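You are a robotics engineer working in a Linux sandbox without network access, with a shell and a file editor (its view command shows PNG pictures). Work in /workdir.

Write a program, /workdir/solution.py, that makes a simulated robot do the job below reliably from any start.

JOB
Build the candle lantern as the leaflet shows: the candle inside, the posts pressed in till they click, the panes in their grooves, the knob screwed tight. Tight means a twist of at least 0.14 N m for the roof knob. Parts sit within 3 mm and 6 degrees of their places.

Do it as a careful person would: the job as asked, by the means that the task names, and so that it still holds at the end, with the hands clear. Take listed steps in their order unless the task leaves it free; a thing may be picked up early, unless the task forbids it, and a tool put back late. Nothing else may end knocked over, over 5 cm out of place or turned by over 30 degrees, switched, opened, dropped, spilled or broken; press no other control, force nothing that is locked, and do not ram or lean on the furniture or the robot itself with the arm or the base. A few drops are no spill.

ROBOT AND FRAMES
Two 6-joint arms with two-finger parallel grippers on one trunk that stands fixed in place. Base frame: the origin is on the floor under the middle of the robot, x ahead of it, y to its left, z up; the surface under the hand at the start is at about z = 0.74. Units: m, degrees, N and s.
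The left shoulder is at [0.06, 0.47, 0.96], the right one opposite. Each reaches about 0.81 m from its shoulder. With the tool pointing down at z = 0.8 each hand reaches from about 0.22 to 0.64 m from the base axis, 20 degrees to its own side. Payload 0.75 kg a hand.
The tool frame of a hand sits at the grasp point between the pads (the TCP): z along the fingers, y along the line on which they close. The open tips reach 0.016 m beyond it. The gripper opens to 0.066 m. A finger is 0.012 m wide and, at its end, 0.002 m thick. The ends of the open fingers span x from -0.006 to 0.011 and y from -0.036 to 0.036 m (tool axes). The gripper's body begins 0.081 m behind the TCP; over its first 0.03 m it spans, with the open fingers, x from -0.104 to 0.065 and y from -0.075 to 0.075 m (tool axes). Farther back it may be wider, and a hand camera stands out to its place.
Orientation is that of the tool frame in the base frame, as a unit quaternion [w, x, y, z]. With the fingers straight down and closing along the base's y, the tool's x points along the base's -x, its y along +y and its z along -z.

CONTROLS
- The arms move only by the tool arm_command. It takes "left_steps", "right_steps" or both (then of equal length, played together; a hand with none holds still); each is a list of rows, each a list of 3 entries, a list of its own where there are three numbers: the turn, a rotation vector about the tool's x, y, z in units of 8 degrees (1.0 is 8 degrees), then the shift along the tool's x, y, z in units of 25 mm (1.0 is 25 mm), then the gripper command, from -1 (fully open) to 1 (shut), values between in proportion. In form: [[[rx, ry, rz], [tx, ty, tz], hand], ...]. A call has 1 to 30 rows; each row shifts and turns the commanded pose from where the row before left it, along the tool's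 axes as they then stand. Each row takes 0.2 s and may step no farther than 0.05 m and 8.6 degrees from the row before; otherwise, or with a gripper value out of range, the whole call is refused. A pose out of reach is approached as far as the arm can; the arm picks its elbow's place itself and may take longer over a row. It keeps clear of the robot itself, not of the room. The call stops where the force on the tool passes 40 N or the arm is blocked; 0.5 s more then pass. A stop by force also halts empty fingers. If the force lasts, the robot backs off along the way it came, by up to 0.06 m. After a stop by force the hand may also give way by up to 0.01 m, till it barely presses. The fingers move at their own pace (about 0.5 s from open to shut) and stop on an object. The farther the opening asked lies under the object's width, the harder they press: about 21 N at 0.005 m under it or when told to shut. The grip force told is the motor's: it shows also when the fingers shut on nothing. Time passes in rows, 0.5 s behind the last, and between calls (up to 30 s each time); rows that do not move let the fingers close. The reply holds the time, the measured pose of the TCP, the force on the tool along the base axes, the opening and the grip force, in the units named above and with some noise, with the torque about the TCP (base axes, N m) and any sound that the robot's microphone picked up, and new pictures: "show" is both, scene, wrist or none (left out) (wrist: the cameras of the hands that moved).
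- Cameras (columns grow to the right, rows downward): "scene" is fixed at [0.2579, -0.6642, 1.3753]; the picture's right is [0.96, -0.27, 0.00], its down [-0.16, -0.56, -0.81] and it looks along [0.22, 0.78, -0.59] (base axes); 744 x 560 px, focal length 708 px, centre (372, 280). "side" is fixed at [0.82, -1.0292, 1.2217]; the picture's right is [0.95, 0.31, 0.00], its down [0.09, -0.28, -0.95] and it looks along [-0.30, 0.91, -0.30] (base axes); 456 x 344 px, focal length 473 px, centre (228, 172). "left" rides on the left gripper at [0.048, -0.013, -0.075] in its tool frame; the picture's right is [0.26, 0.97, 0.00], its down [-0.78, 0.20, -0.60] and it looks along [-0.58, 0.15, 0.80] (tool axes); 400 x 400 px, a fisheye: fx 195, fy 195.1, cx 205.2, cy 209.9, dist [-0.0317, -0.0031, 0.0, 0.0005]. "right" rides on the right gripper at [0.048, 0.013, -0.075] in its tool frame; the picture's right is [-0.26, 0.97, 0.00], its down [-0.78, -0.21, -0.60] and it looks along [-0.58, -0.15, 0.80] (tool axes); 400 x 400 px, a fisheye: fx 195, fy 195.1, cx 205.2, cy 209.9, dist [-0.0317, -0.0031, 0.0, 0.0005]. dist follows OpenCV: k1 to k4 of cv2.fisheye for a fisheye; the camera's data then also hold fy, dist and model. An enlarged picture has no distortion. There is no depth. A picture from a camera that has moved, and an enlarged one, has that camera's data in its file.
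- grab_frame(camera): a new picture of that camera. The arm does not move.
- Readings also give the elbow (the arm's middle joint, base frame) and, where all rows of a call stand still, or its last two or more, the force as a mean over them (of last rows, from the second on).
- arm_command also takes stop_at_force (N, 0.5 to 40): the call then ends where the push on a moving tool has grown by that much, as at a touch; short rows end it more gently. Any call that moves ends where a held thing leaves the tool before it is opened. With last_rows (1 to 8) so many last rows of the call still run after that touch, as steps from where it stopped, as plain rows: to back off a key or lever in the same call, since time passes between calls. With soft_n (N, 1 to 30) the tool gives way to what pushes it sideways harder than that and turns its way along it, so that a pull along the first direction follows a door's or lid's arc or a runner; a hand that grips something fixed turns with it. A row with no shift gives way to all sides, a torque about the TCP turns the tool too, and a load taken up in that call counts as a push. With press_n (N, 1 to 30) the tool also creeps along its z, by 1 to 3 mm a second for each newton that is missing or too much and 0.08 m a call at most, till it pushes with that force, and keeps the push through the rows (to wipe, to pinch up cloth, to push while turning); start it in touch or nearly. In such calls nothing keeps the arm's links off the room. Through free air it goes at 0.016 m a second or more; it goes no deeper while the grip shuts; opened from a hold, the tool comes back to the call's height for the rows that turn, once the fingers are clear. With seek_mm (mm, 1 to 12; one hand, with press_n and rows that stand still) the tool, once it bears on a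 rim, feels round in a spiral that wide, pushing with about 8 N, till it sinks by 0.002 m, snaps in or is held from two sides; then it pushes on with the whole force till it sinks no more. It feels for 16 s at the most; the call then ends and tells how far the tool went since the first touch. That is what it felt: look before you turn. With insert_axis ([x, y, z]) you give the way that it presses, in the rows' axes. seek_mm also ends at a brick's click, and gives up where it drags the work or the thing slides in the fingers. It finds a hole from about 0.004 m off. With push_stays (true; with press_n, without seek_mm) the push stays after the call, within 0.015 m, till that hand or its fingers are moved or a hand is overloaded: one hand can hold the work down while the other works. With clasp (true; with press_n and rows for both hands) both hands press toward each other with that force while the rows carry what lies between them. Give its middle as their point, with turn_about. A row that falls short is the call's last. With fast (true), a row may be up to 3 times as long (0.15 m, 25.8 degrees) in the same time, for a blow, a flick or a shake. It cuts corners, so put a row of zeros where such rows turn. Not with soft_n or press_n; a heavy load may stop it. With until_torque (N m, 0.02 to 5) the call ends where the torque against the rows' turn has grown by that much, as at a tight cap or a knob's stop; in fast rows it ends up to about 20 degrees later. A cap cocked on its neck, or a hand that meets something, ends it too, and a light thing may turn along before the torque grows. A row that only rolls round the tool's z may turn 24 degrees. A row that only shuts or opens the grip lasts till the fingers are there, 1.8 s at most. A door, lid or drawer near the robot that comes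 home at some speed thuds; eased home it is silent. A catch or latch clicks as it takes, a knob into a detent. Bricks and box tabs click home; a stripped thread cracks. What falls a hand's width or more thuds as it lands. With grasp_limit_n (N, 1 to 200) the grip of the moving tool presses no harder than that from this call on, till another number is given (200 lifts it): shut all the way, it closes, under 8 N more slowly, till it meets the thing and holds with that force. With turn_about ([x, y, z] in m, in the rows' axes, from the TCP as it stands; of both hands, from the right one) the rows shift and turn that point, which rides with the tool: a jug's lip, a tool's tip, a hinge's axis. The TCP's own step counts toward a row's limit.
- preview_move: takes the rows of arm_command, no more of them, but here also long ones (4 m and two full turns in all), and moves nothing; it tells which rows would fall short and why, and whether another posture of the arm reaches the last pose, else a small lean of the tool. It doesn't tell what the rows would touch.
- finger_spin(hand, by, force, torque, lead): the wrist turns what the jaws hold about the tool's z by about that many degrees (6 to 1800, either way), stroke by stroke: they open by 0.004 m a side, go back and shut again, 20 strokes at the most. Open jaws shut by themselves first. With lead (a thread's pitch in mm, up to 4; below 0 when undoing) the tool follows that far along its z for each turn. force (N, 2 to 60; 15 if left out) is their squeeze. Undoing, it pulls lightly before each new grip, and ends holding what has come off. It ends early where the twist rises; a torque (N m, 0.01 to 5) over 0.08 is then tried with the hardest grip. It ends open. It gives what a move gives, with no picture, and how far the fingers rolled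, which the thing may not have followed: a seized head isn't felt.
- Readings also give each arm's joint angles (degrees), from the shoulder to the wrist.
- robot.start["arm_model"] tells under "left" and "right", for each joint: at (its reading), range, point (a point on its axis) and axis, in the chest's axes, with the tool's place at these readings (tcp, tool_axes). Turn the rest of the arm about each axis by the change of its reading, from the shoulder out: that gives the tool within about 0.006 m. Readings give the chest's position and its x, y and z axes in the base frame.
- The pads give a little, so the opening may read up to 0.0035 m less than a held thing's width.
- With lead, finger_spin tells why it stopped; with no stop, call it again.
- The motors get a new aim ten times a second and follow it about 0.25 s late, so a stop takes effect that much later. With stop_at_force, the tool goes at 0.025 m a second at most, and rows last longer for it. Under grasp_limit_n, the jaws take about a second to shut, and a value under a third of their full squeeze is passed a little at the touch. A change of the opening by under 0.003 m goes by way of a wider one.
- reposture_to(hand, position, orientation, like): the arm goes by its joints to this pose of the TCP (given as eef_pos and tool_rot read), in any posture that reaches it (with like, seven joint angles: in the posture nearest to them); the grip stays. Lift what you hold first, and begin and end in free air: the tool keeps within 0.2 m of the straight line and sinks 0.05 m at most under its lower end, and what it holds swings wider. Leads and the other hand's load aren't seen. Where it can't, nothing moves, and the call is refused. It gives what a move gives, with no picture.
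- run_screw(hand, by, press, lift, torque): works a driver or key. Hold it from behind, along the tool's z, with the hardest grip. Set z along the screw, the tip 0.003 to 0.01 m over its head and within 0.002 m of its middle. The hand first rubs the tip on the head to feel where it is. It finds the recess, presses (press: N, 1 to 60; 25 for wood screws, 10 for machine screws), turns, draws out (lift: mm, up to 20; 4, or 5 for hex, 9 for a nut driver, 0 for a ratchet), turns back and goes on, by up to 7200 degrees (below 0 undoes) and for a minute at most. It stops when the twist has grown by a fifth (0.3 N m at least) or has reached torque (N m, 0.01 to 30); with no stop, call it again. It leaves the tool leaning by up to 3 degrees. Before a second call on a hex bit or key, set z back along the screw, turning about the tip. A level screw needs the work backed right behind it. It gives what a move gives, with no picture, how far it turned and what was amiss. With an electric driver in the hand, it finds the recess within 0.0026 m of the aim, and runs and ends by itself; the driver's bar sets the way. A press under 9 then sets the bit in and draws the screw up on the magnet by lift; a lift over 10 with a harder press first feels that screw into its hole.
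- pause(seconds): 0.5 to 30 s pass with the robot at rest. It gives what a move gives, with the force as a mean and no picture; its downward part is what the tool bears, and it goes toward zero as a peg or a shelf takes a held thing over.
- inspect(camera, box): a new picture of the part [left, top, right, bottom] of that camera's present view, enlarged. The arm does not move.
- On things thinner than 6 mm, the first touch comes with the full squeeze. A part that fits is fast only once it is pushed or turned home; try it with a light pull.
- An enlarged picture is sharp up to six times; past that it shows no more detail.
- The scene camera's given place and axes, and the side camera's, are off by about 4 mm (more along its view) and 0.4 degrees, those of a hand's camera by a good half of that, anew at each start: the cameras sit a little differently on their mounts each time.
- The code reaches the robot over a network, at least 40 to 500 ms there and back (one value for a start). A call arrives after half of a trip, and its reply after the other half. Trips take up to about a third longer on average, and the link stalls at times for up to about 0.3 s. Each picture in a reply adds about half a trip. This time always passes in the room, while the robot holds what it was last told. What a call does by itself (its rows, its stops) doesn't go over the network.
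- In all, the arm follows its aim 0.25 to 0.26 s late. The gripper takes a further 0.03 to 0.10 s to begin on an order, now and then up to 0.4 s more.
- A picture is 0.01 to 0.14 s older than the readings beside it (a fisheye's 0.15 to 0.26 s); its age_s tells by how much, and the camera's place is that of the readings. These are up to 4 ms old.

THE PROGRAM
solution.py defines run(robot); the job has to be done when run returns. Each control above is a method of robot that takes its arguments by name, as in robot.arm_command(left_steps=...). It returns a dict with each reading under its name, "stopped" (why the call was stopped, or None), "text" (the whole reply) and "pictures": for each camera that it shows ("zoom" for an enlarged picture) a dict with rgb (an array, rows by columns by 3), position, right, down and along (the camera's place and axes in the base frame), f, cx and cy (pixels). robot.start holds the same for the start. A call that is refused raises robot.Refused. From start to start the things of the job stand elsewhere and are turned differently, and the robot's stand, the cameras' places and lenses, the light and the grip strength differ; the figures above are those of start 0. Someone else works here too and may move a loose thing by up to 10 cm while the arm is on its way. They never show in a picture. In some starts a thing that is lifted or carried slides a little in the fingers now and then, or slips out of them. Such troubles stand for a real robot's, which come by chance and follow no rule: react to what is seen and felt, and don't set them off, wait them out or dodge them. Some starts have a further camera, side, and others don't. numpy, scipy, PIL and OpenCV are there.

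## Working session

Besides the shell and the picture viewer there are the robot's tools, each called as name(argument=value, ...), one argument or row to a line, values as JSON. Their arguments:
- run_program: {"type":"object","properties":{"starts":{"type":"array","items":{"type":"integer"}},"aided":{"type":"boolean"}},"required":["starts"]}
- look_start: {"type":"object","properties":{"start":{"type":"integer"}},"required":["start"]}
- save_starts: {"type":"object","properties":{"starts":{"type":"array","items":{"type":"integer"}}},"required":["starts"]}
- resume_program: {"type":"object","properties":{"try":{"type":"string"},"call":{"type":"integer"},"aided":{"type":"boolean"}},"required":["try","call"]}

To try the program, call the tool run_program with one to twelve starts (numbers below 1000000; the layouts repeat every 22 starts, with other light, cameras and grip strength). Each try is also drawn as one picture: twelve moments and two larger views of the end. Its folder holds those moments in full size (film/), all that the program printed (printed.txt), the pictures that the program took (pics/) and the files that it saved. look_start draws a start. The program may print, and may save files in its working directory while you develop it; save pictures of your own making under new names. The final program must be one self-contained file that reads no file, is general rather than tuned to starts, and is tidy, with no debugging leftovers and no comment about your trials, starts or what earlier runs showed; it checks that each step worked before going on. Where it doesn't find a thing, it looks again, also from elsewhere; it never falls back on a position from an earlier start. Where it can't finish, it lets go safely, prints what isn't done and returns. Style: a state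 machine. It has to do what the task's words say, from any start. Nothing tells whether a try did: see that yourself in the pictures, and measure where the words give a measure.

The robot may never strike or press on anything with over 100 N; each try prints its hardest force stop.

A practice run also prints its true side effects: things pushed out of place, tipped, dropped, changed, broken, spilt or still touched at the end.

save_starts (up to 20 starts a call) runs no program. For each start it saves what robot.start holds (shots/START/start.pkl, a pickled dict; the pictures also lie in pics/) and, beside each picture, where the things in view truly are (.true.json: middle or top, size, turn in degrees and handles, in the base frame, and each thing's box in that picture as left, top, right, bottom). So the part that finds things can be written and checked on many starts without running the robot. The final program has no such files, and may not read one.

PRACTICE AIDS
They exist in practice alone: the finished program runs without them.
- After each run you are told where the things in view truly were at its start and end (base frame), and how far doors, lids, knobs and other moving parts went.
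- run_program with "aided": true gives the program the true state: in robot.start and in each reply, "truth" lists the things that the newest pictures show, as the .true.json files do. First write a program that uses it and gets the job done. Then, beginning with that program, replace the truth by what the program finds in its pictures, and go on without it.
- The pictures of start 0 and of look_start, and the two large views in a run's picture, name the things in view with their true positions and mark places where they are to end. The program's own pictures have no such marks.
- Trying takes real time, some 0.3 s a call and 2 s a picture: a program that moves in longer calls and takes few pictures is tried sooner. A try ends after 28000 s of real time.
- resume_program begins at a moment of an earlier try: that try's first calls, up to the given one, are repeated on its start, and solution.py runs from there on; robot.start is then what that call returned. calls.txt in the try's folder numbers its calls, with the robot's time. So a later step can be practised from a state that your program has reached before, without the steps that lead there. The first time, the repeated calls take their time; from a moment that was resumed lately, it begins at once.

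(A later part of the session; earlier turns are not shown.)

View /workdir/tmp/a.png

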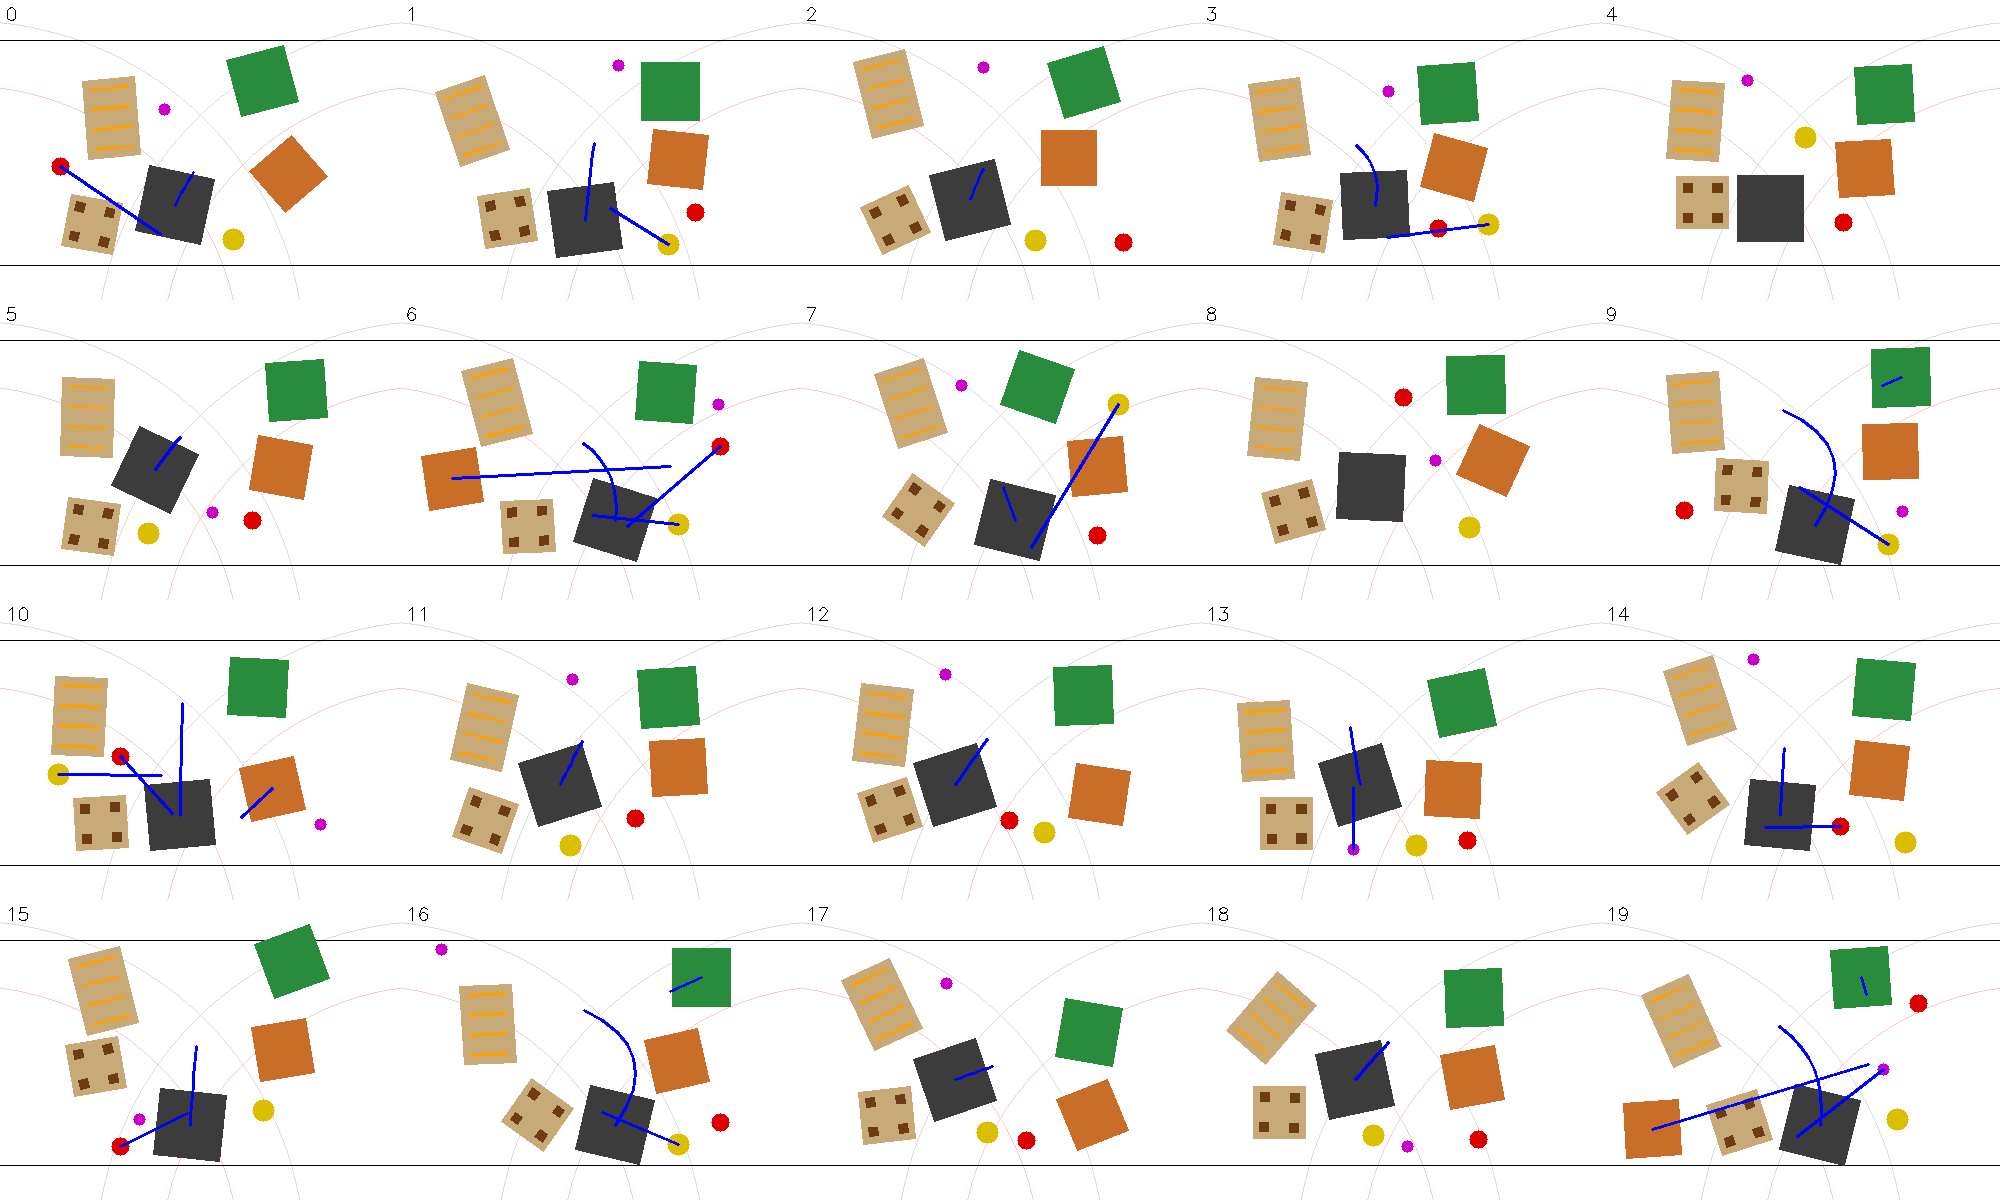

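```bash
cd /workdir && ls . src dev && wc -l src/*.py && cat src/10_geometry.py src/20_shapes.py
```

```text
.:
build.py
dev
montage.py
pics
runs
shots
solution.py
src
start0
tmp

dev:
a10.py
a11.py
a5.py
a7.py
a8.py
a9.py
c1.py
dv.py
e1.py
e2.py
e3.py
e4.py
e5.py
e6.py
e7.py
e8.py
e9.py
exlib.py
h1.py
h2.py
harness.py
lib2.py
m1.py
m2.py
m3.py
m4.py
m5.py
map.py
meas.py
p1.py
plot.py
t.py
x1.py
x2.py
x3.py
x4.py
x5.py
x6.py
x7.py
x8.py
x9.py

src:
10_geometry.py
20_shapes.py
30_vision.py
40_arm.py
50_world.py
60_plan.py
70_work.py
  110 src/10_geometry.py
  269 src/20_shapes.py
  222 src/30_vision.py
  249 src/40_arm.py
  146 src/50_world.py
  268 src/60_plan.py
  103 src/70_work.py
 1367 total
import math

import cv2
import numpy as np
from scipy.spatial import ConvexHull, cKDTree
from scipy.spatial.transform import Rotation

MM = 0.001
DEG = math.pi / 180
UP = np.array([0.0, 0.0, 1.0])
TABLE = 0.74


# ---------------------------------------------------------------- geometry

def norm(v):
    return float(np.linalg.norm(v))


def unit(v):
    return np.asarray(v, float) / max(norm(v), 1e-12)


def wrap(angle, period=2 * math.pi):
    return (angle + period / 2) % period - period / 2


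def turn(vector):
    return cv2.Rodrigues(np.array(vector, float))[0]


def turn_vector(R):
    skew = np.array([R[2, 1] - R[1, 2], R[0, 2] - R[2, 0], R[1, 0] - R[0, 1]]) / 2
    cosine = (np.trace(R) - 1) / 2
    if cosine < -0.9:
        return Rotation.from_matrix(R).as_rotvec()
    return unit(skew) * math.atan2(norm(skew), cosine)


def rot_x(a):
    c, s = math.cos(a), math.sin(a)
    return np.array([[1.0, 0, 0], [0, c, -s], [0, s, c]])


def rot_y(a):
    c, s = math.cos(a), math.sin(a)
    return np.array([[c, 0, s], [0, 1.0, 0], [-s, 0, c]])


def rot_z(a):
    c, s = math.cos(a), math.sin(a)
    return np.array([[c, -s, 0], [s, c, 0], [0, 0, 1.0]])


def pose(p=(0, 0, 0), R=None):
    T = np.eye(4)
    T[:3, 3] = p
    if R is not None:
        T[:3, :3] = R
    return T


def upright(x, y, z, yaw=0.0):
    return pose((x, y, z), rot_z(yaw))


def inv(T):
    return pose(-T[:3, :3].T @ T[:3, 3], T[:3, :3].T)


def apply(T, points):
    return np.asarray(points) @ T[:3, :3].T + T[:3, 3]


def shifted(T, shift):
    return pose(T[:3, 3] + shift, T[:3, :3])


def lifted(T, height):
    return shifted(T, UP * height)


def nudged(T, step):
    """T shifted by step[:3] and turned by step[3:], both along its own axes."""
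    return T @ pose(step[:3], turn(step[3:]))


def gap(A, B):
    """The step that nudges A into B."""
    D = inv(A) @ B
    return np.r_[D[:3, 3], turn_vector(D[:3, :3])]


def adjoint(T):
    """Carries a small step along T's own axes over to the frame in which T is given."""
    A = np.kron(np.eye(2), T[:3, :3])
    A[:3, 3:] = np.cross(T[:3, 3], T[:3, :3].T).T
    return A


def yaw_of(T):
    return math.atan2(T[1, 0] - T[0, 1], T[0, 0] + T[1, 1])


def lean_of(T):
    return math.acos(min(1.0, max(-1.0, T[2, 2])))


def apart(A, B):
    return norm(A[:2, 3] - B[:2, 3])


# ---------------------------------------------------------------- the parts' shapes

class Shape:
    """Edges, round flanks and convex solids of a part. Given in mm, kept in m; z is up from its seat."""

    def __init__(self, spacing=3.0, clear=False):
        self.spacing, self.clear = spacing, clear
        self.corners = np.zeros((0, 3))
        self.points = np.zeros((0, 3))
        self.tangents = np.zeros((0, 3))
        self.weights = np.zeros(0)
        self.ids = np.zeros(0, int)
        self.flanks = []
        self.solids = []

    def _edge(self, points, tangents, weight):
        self.ids = np.r_[self.ids, np.full(len(points), len(self.ids))]
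        self.points = np.vstack([self.points, points * MM])
        self.tangents = np.vstack([self.tangents, tangents])
        self.weights = np.r_[self.weights, np.full(len(points), weight)]

    def line(self, a, b, weight=1.0, trim=1.0, spacing=None):
        a, b = np.array(a, float), np.array(b, float)
        length = norm(b - a)
        count = max(2, round((length - 2 * trim) / (spacing or self.spacing)) + 1)
        along = np.linspace(trim, length - trim, count)[:, None]
        self._edge(a + unit(b - a) * along, np.tile(unit(b - a), (count, 1)), weight)

    def rectangle(self, hx, hy, z, at=(0, 0), **how):
        corners = [(at[0] + sx * hx, at[1] + sy * hy, z) for sx, sy in CORNERS]
        for k in range(4):
            self.line(corners[k - 1], corners[k], **how)

    def circle(self, radius, z, at=(0, 0), weight=1.0):
        count = max(12, round(2 * math.pi * radius / self.spacing))
        a = np.arange(count) * 2 * math.pi / count
        self._edge(np.c_[at[0] + radius * np.cos(a), at[1] + radius * np.sin(a), np.full(count, z)],
                   np.c_[-np.sin(a), np.cos(a), np.zeros(count)], weight)

    def flank(self, radius, low, high, at=(0, 0), weight=1.0):
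        heights = np.linspace(low, high, max(3, round((high - low) / self.spacing) + 1))
        self.flanks.append((np.array(at) * MM, radius * MM, heights * MM, weight))

    def hull(self, corners):
        corners = np.array(corners, float) * MM
        self.solids.append(np.unique(ConvexHull(corners).equations.round(7), axis=0))
        self.corners = np.vstack([self.corners, corners])
        self.middle = (self.corners.min(0) + self.corners.max(0)) / 2
        self.radius = np.linalg.norm(self.corners - self.middle, axis=1).max()

    def block(self, hx, hy, low, high, at=(0, 0)):
        self.hull([(at[0] + sx * hx, at[1] + sy * hy, z) for sx, sy in CORNERS for z in (low, high)])

    def drum(self, radius, low, high):
        self.hull([(radius * math.cos(a), radius * math.sin(a), z)
                   for a in np.arange(12) * math.pi / 6 for z in (low, high)])

    def samples(self, eye):
        """Edge points with tangents, weights and edge numbers; round flanks as seen from eye."""
        parts = [(self.points, self.tangents, self.weights, self.ids)]
        for k, (at, radius, heights, weight) in enumerate(self.flanks):
            d = eye[:2] - at
            if norm(d) > 1.05 * radius:
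                for side in (-1, 1):
                    a = math.atan2(d[1], d[0]) + side * math.acos(radius / norm(d))
                    xy = at + radius * np.array([math.cos(a), math.sin(a)])
                    n = len(heights)
                    parts.append((np.c_[np.tile(xy, (n, 1)), heights], np.tile(UP, (n, 1)),
                                  np.full(n, weight), np.full(n, -4 * k - side - 2)))
        return [np.concatenate(column) for column in zip(*parts)]

    def hides(self, points, eye):
        """Which points lie behind one of the solids, seen from eye."""
        hidden = np.zeros(len(points), bool)
        rays = eye - points
        share = np.clip(((self.middle - points) * rays).sum(1) / (rays * rays).sum(1), 0, 1)
        if not (np.linalg.norm(points + share[:, None] * rays - self.middle, axis=1) < self.radius).any():
            return hidden
        for planes in self.solids:
            depth = points @ planes[:, :3].T + planes[:, 3] + 0.15 * MM
            rate = rays @ planes[:, :3].T
            rate[np.abs(rate) < 1e-12] = 1e-12
            t = -depth / rate
            enter = np.where(rate < 0, t, 0).max(axis=1)
            leave = np.where(rate > 0, t, 1).min(axis=1)
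            hidden |= np.maximum(enter, 0) < np.minimum(leave, 1)
        return hidden

    def distance(self, points):
        """How near the nearest of the points comes to the solids, at the least."""
        if not len(points):
            return 1.0
        return min((points @ planes[:, :3].T + planes[:, 3]).max(axis=1).min() for planes in self.solids)


CORNERS = ((1, 1), (-1, 1), (-1, -1), (1, -1))
POST_SPAN = 44.0
BASE_TOP = 24.0
RECESS_DEPTH = 4.0
SOCKET_FLOOR = 3.0
POST_TOP = 102.0
TENON = 12.0
FRAME_TOP = 12.0
SPIGOT = 7.0
CHIMNEY_TOP = 55.0
STUD_TOP = 64.0
KNOB_TOP = 23.0
RACK_SPAN = 30.0
RACK_TOP = 20.0
SLOTS = (-60.0, -20.0, 20.0, 60.0)
SLOT_FLOOR = 6.0


def base_shape():
    s = Shape(4.0)
    s.rectangle(66, 66, BASE_TOP, trim=7)
    s.rectangle(66, 66, 0, trim=7, weight=0.4)
    s.circle(23.7, BASE_TOP)
    for sx, sy in CORNERS:
        s.rectangle(5.3, 5.3, BASE_TOP, (sx * POST_SPAN, sy * POST_SPAN), trim=2, spacing=2)
    s.block(66, 62, 0, BASE_TOP)
    s.block(62, 66, 0, BASE_TOP)
    return s


def socket_shape():
    s = Shape(2.5)
    s.circle(23, 16)
    s.circle(21.4, 16, weight=0.5)
    s.circle(23, 0.3, weight=0.7)
    s.flank(23, 2, 14)
    s.drum(23.3, 0, 15.6)
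    return s


def candle_shape():
    s = Shape(2.5)
    s.circle(18, 62, weight=0.7)
    s.circle(19.5, 60.6, weight=0.5)
    s.circle(19.5, 1, weight=0.7)
    s.flank(19.5, 4, 58)
    s.drum(19.7, 0, 60.6)
    return s


def post_shape():
    s = Shape(4.0)
    for sx, sy in CORNERS:
        s.line((9 * sx, 9 * sy, 0), (9 * sx, 9 * sy, POST_TOP), trim=3)
        s.block(3.4, 3.4, 0, POST_TOP, (5.6 * sx, 5.6 * sy))
        for a, b in ((9, 2.2), (2.2, 9)):
            s.line((a * sx, b * sy, 0), (a * sx, b * sy, POST_TOP - 8), trim=3)
        for z, inner in ((0, 2.2), (POST_TOP, 3.4)):
            s.line((9 * sx, inner * sy, z), (9 * sx, 9 * sy, z), spacing=1.5)
            s.line((inner * sx, 9 * sy, z), (9 * sx, 9 * sy, z), spacing=1.5)
    s.block(5, 5, 0, POST_TOP)
    s.flank(3, POST_TOP + 1.5, POST_TOP + 6.5)
    return s


def pane_shape():
    """The pane stands along x; y is through the glass."""
    s = Shape(2.0, clear=True)
    corners = [(38.5, 0), (38.5, 100), (-38.5, 100), (-38.5, 0)]
    for (x0, z0), (x1, z1) in zip(corners, corners[1:] + corners[:1]):
        s.line((x0, -1.5, z0), (x0, 1.5, z0), trim=0.8, spacing=0.35)
        for y in (-1.5, 1.5):
            s.line((x0, y, z0), (x1, y, z1), trim=1.5)
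    s.block(38.5, 1.5, 0, 100)
    return s


def frame_shape():
    s = Shape(3.5)
    for z, weight in ((FRAME_TOP, 1.0), (0, 0.5)):
        s.rectangle(55, 55, z, trim=6, weight=weight)
        s.rectangle(33, 33, z, trim=2, weight=weight)
    for sx, sy in CORNERS:
        s.circle(3.7, FRAME_TOP, (sx * POST_SPAN, sy * POST_SPAN))
    for side in (-44, 44):
        s.block(11, 52, 0, FRAME_TOP, (side, 0))
        s.block(52, 11, 0, FRAME_TOP, (0, side))
    return s


def roof_shape():
    s = Shape(3.5)
    eaves, ridge = SPIGOT + 3.5, 33.5
    s.rectangle(58, 58, eaves, trim=3)
    s.rectangle(58, 58, SPIGOT, trim=3, weight=0.5)
    s.rectangle(19.7, 19.7, ridge, trim=3, weight=0.4)
    for sx, sy in CORNERS:
        s.line((58 * sx, 58 * sy, eaves), (19.7 * sx, 19.7 * sy, ridge), trim=4, weight=0.6)
    s.circle(16.2, CHIMNEY_TOP - 0.4, weight=0.4)
    s.flank(17, ridge + 2, CHIMNEY_TOP - 3, weight=0.6)
    s.flank(3, CHIMNEY_TOP + 1.5, STUD_TOP - 2)
    s.circle(2.4, STUD_TOP - 0.3, weight=0.4)
    s.hull([(h * sx, h * sy, z) for sx, sy in CORNERS for h, z in ((58, SPIGOT), (58, eaves), (19.7, ridge))])
    s.drum(17, ridge, CHIMNEY_TOP - 1)
    return s


def knob_shape():
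    s = Shape(2.0)
    s.circle(13.3, 19.3)
    s.circle(11, 21.9, weight=0.5)
    s.circle(13.3, 9.7)
    s.circle(9, 0.3, weight=0.4)
    s.flank(13.3, 11, 18)
    s.drum(13.5, 9.7, 19.3)
    s.drum(11.2, 18, 21.9)
    s.drum(9, 0, 10)
    return s


def post_rack_shape():
    s = Shape(4.0)
    s.rectangle(52, 52, RACK_TOP, trim=7)
    s.rectangle(52, 52, 0, trim=7, weight=0.5)
    s.block(52, 48, 0, RACK_TOP)
    s.block(48, 52, 0, RACK_TOP)
    return s


def pane_rack_shape():
    """The slots run along x."""
    s = Shape(4.0)
    s.rectangle(52, 78, 24, trim=7)
    s.rectangle(52, 78, 0, trim=7, weight=0.5)
    for y in SLOTS:
        for side in (-2, 2):
            s.line((-40, y + side, 24), (40, y + side, 24), trim=3, weight=0.6, spacing=6)
    s.block(52, 74, 0, 24)
    s.block(48, 78, 0, 24)
    return s


def finger_shape(side):
    """One finger in the tool's axes, its pad at y = 0."""
    s = Shape()
    rings = ((17, -7, 10, 3), (-42, -14, 25, 24), (-72, -18, 27, 26))
    s.hull([(x, side * y, z) for z, back, front, thick in rings for x in (back, front) for y in (-0.5, thick)])
    s.hull([(x, side * y, z) for x in (15, 33) for y in (2, 23) for z in (-43, -66)])
    return s


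def palm_shape():
    """The fingers' rail, the bracket behind it and the wrist, in the tool's axes."""
    s = Shape()
    s.block(29, 76, -97, -73, (3, 0))
    s.block(42, 26, -140, -96, (-66, 0))
    s.block(36, 36, -230, -97)
    return s


def lens_shape(side):
    s = Shape()
    s.block(13, 13, -95, -69, (54, -13 * side))
    return s


FINGERS = {side: finger_shape(side) for side in (-1, 1)}
LENSES = {side: lens_shape(side) for side in (-1, 1)}
PALM = palm_shape()
SHAPES = {"base": base_shape(), "socket": socket_shape(), "candle": candle_shape(), "post": post_shape(),
          "pane": pane_shape(), "frame": frame_shape(), "roof": roof_shape(), "knob": knob_shape(),
          "post rack": post_rack_shape(), "pane rack": pane_rack_shape()}
```

```bash
cd /workdir && cat src/30_vision.py
```

```text
# ---------------------------------------------------------------- pictures and edge fitting

EDGE_TRUST = 0.5
WIDTHS = np.array([0.6, 0.45, 0.35])


class View:
    """A picture with its lens; T is the camera's pose (x right, y down, z along the view)."""

    def __init__(self, data):
        self.rgb = np.ascontiguousarray(data["rgb"])
        self.height, self.width = self.rgb.shape[:2]
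        self.f = np.array([data["f"], data.get("fy", data["f"])])
        self.centre = np.array([data["cx"], data["cy"]]) - 0.5
        self.dist = data.get("dist") if data.get("model") == "fisheye" else None
        axes = np.array([data["right"], data["down"], data["along"]], float).T
        self.T = pose(data["position"], Rotation.from_matrix(axes).as_matrix())
        self.tone = cv2.GaussianBlur(np.sqrt(self.rgb.astype(np.float32) + 12) * 16, (0, 0), 0.7)
        self.blockers = []
        self.owner = self.q = None
        self._slopes = {}

    def _bent(self, theta):
        k, t2 = self.dist, theta * theta
        return theta * (1 + t2 * (k[0] + t2 * (k[1] + t2 * (k[2] + t2 * k[3]))))

    def pixels(self, local):
        """Pixels of points given in the camera's frame."""
        if self.dist is None:
            return local[..., :2] / np.maximum(local[..., 2:], 1e-4) * self.f + self.centre
        r = np.maximum(np.hypot(local[..., :1], local[..., 1:2]), 1e-9)
        return local[..., :2] / r * self._bent(np.arctan2(r, local[..., 2:])) * self.f + self.centre

    def project(self, points):
        return self.pixels(apply(inv(self.T), points))

    def rays(self, pixels):
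        xy = (np.asarray(pixels, float) - self.centre) / self.f
        z = np.ones_like(xy[..., :1])
        if self.dist is not None:
            r = np.maximum(np.linalg.norm(xy, axis=-1, keepdims=True), 1e-9)
            theta = r.copy()
            for _ in range(6):
                theta += r - self._bent(theta)
            xy, z = xy / r * np.sin(theta), np.cos(theta)
        return np.concatenate([xy, z], axis=-1) @ self.T[:3, :3].T

    def on_level(self, pixels, z):
        rays = self.rays(pixels)
        return self.T[:3, 3] + rays * (z - self.T[2, 3]) / np.minimum(rays[..., 2:], -1e-3)

    def shows(self, pixels, margin=4):
        ok = ((pixels > margin) & (pixels < (self.width - 1 - margin, self.height - 1 - margin))).all(axis=-1)
        if self.dist is not None:
            ok &= np.linalg.norm(pixels - self.centre, axis=-1) < 0.49 * self.width
        return ok

    def box(self, points):
        """A box of the picture's proportions, within the picture, round those points."""
        pixels, size = self.project(points), np.array([self.width, self.height])
        share = np.clip(((pixels.max(0) - pixels.min(0) + 16) / size).max(), 1 / 6, 0.7)
        corner = np.clip((pixels.max(0) + pixels.min(0) - share * size) / 2, 0, (1 - share) * size)
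        return [int(a) for a in np.r_[corner, corner + share * size]]

    def slopes(self, blur):
        """The colour gradient's structure tensor (xx, xy, yy) at that blur."""
        if blur not in self._slopes:
            smooth = cv2.GaussianBlur(self.tone, (0, 0), blur)
            gx, gy = (cv2.Sobel(smooth, cv2.CV_32F, *d) * (0.125 * math.hypot(blur, 1)) for d in ((1, 0), (0, 1)))
            self._slopes[blur] = np.dstack([(gx * gx).sum(2), (gx * gy).sum(2), (gy * gy).sum(2)])
        return self._slopes[blur]


class Outline:
    """The edge points of some bodies that a view shows, in the frame of the group that they form."""

    def __init__(self, view, group, T, others=()):
        eye = view.T[:3, 3]
        placed = [(shape, T @ local) for shape, local in group]
        columns = []
        for k, (shape, local) in enumerate(group):
            points, tangents, weights, ids = shape.samples(apply(inv(T @ local), eye))
            columns.append((apply(local, points), tangents @ local[:3, :3].T, weights, ids + 10000 * k))
        self.view = view
        self.points, self.tangents, self.weights, self.ids = (np.concatenate(c) for c in zip(*columns))
        world = apply(T, self.points)
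        keep = view.shows(view.project(world)) & (apply(inv(view.T), world)[:, 2] > 0.01)
        for shape, where in placed + [body for body in others if not body[0].clear] + view.blockers:
            back = inv(where)
            keep[keep] = ~shape.hides(apply(back, world[keep]), apply(back, eye))
        self._keep(keep)
        self.lay(T)
        self._keep(self.stretch > 0.2 * view.f[0] / np.linalg.norm(apply(T, self.points) - eye, axis=1))
        self.lay(T)

    def _keep(self, keep):
        self.points, self.tangents, self.weights, self.ids = (
            a[keep] for a in (self.points, self.tangents, self.weights, self.ids))

    def __len__(self):
        return len(self.points)

    def at(self, T):
        return self.view.project(apply(T, self.points))

    def lay(self, T):
        self.pixels = self.at(T)
        along = self.view.project(apply(T, self.points + self.tangents * 1e-4)) - self.pixels
        self.stretch = np.linalg.norm(along, axis=1) / 1e-4
        self.along = along / np.maximum(self.stretch, 1e-9)[:, None] / 1e-4
        self.normals = self.along[:, ::-1] * (1, -1)

    def crowding(self, limit=2.5):
        """True where another edge runs alongside within so many pixels, so that the two blur together."""
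        pairs = cKDTree(self.pixels).query_pairs(10, output_type="ndarray")
        a, b = pairs.T
        close = ((self.ids[a] != self.ids[b]) & (np.abs((self.along[a] * self.along[b]).sum(1)) > 0.95)
                 & (np.abs(((self.pixels[a] - self.pixels[b]) * self.normals[a]).sum(1)) < limit))
        crowded = np.zeros(len(self), bool)
        crowded[a[close]] = crowded[b[close]] = True
        return crowded

    def scores(self, poses, blur):
        """How well the picture's edges match the outline at each of the poses, from 0 to 1."""
        if len(self) < 5:
            return np.zeros(len(poses))
        every = slice(None, None, 1 + len(self) // 260)
        local = inv(self.view.T) @ np.asarray(poses)
        pixels = self.view.pixels(self.points[every] @ local[:, :3, :3].transpose(0, 2, 1) + local[:, None, :3, 3])
        u = np.clip(np.rint(pixels[..., 0]).astype(int), 0, self.view.width - 1)
        v = np.clip(np.rint(pixels[..., 1]).astype(int), 0, self.view.height - 1)
        s = self.view.slopes(blur)[v, u]
        nx, ny = self.normals[every].T
        across = np.maximum(s[..., 0] * nx * nx + 2 * s[..., 1] * nx * ny + s[..., 2] * ny * ny, 0)
        total = s[..., 0] + s[..., 2] + 1e-6
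        size = np.sqrt(across)
        return (size / (size + 6) * (across / total) ** 3) @ self.weights[every] / self.weights[every].sum()

    def find_edges(self, reach, floor=2.0):
        """For each point, the offsets along its normal and the strengths of the clearest edges nearby."""
        steps = np.arange(-reach - 1.5, reach + 1.6, 0.5)
        line = self.pixels[:, None] + steps[:, None] * self.normals[:, None]
        profile = 0
        for side in (-1.5, 0, 1.5):
            grid = (line + side * self.along[:, None]).astype(np.float32)
            profile = profile + cv2.remap(self.view.tone, grid, None, cv2.INTER_CUBIC,
                                          borderMode=cv2.BORDER_REPLICATE) / 3
        slope = np.linalg.norm(profile[:, 2:] - profile[:, :-2], axis=2)
        before, here, after = slope[:, :-2], slope[:, 1:-1], slope[:, 2:]
        peak = (here >= before) & (here > after) & (here > floor)
        offsets = steps[2:-2] + 0.25 * (after - before) / np.maximum(2 * here - before - after, 1e-6)
        strengths = np.where(peak, here, 0)
        best = np.argsort(-strengths, axis=1)[:, :4]
        return np.take_along_axis(offsets, best, 1), np.take_along_axis(strengths, best, 1)


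class Evidence:
    """The picture's edges near an outline, and the step toward them that they ask of the group."""

    def __init__(self, outline, reach):
        self.outline = outline
        self.weights = outline.weights * np.where(outline.crowding(), 0.3, 1.0)
        self.offsets, self.strengths = outline.find_edges(reach)

    def weigh(self, T, width):
        """Gives the information, the pull, and the weight of the points that lie on an edge."""
        o = self.outline
        camera = inv(o.view.T) @ T
        local = apply(camera, o.points)
        now = o.view.pixels(local)
        across = np.stack([((o.view.pixels(local + axis * 1e-5) - now) * o.normals).sum(1) / 1e-5
                           for axis in camera[:3, :3].T], axis=1)
        J = np.hstack([across, np.cross(o.points, across)])
        misses = self.offsets - ((now - o.pixels) * o.normals).sum(1)[:, None]
        likely = self.strengths / (self.strengths + 8) * np.exp(-0.5 * (misses / width) ** 2)
        share = likely / (likely.sum(1, keepdims=True) + 0.06) * self.weights[:, None] * EDGE_TRUST
        hits = self.weights @ ((np.abs(misses) < 1.0) & (self.strengths > 0)).any(1)
        return J.T @ (J * share.sum(1)[:, None]), J.T @ (share * misses).sum(1), hits


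class Fit:
    """A fitted pose, the share of its outline that lies on edges, and the number of outline points in view."""

    def __init__(self, T, support=0.0, count=0, doubt=None):
        self.T, self.support, self.count, self.doubt = T, support, count, doubt


def refine(views, group, T, spread, others=(), prior=None, reaches=(6, 4, 2.5, 2)):
    """Fits a rigid group's pose to the edges. spread: how far it may lie from prior, along its own axes."""
    prior = T if prior is None else prior
    stiffness = np.diag(1 / np.square(spread))
    fit = Fit(T, doubt=np.array(spread))
    for reach in reaches:
        outlines = [Outline(view, group, T, others) for view in views]
        found = [Evidence(outline, reach) for outline in outlines if len(outline) >= 5]
        if not found:
            break
        for width in WIDTHS * reach:
            information, pull, hits = (sum(column) for column in zip(*(e.weigh(T, width) for e in found)))
            T = nudged(T, np.linalg.solve(information + stiffness, pull + stiffness @ gap(T, prior)))
        fit = Fit(T, hits / sum(e.weights.sum() for e in found), sum(len(e.weights) for e in found),
                  np.sqrt(np.diag(np.linalg.inv(information + stiffness))))
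    return fit


def sweep(views, group, T, radius, step, yaws=(0.0,), others=(), blur=1.5):
    """The best match of the outline among level shifts and turns of T, and its score."""
    span = np.arange(-radius, radius + 1e-9, step)
    shifts = np.array([(x, y, 0) for x in span for y in span if math.hypot(x, y) < radius + step / 2])
    best = (-1.0, T)
    for yaw in yaws:
        start = pose(T[:3, 3], rot_z(yaw) @ T[:3, :3])
        poses = np.repeat(start[None], len(shifts), axis=0)
        poses[:, :3, 3] += shifts
        outlines = [Outline(view, group, start, others) for view in views]
        total = sum(len(o) for o in outlines)
        scores = sum(o.scores(poses, blur) * len(o) for o in outlines) / max(total, 1)
        if scores.max() > best[0]:
            best = (scores.max(), poses[scores.argmax()])
    return best[1], best[0]
```

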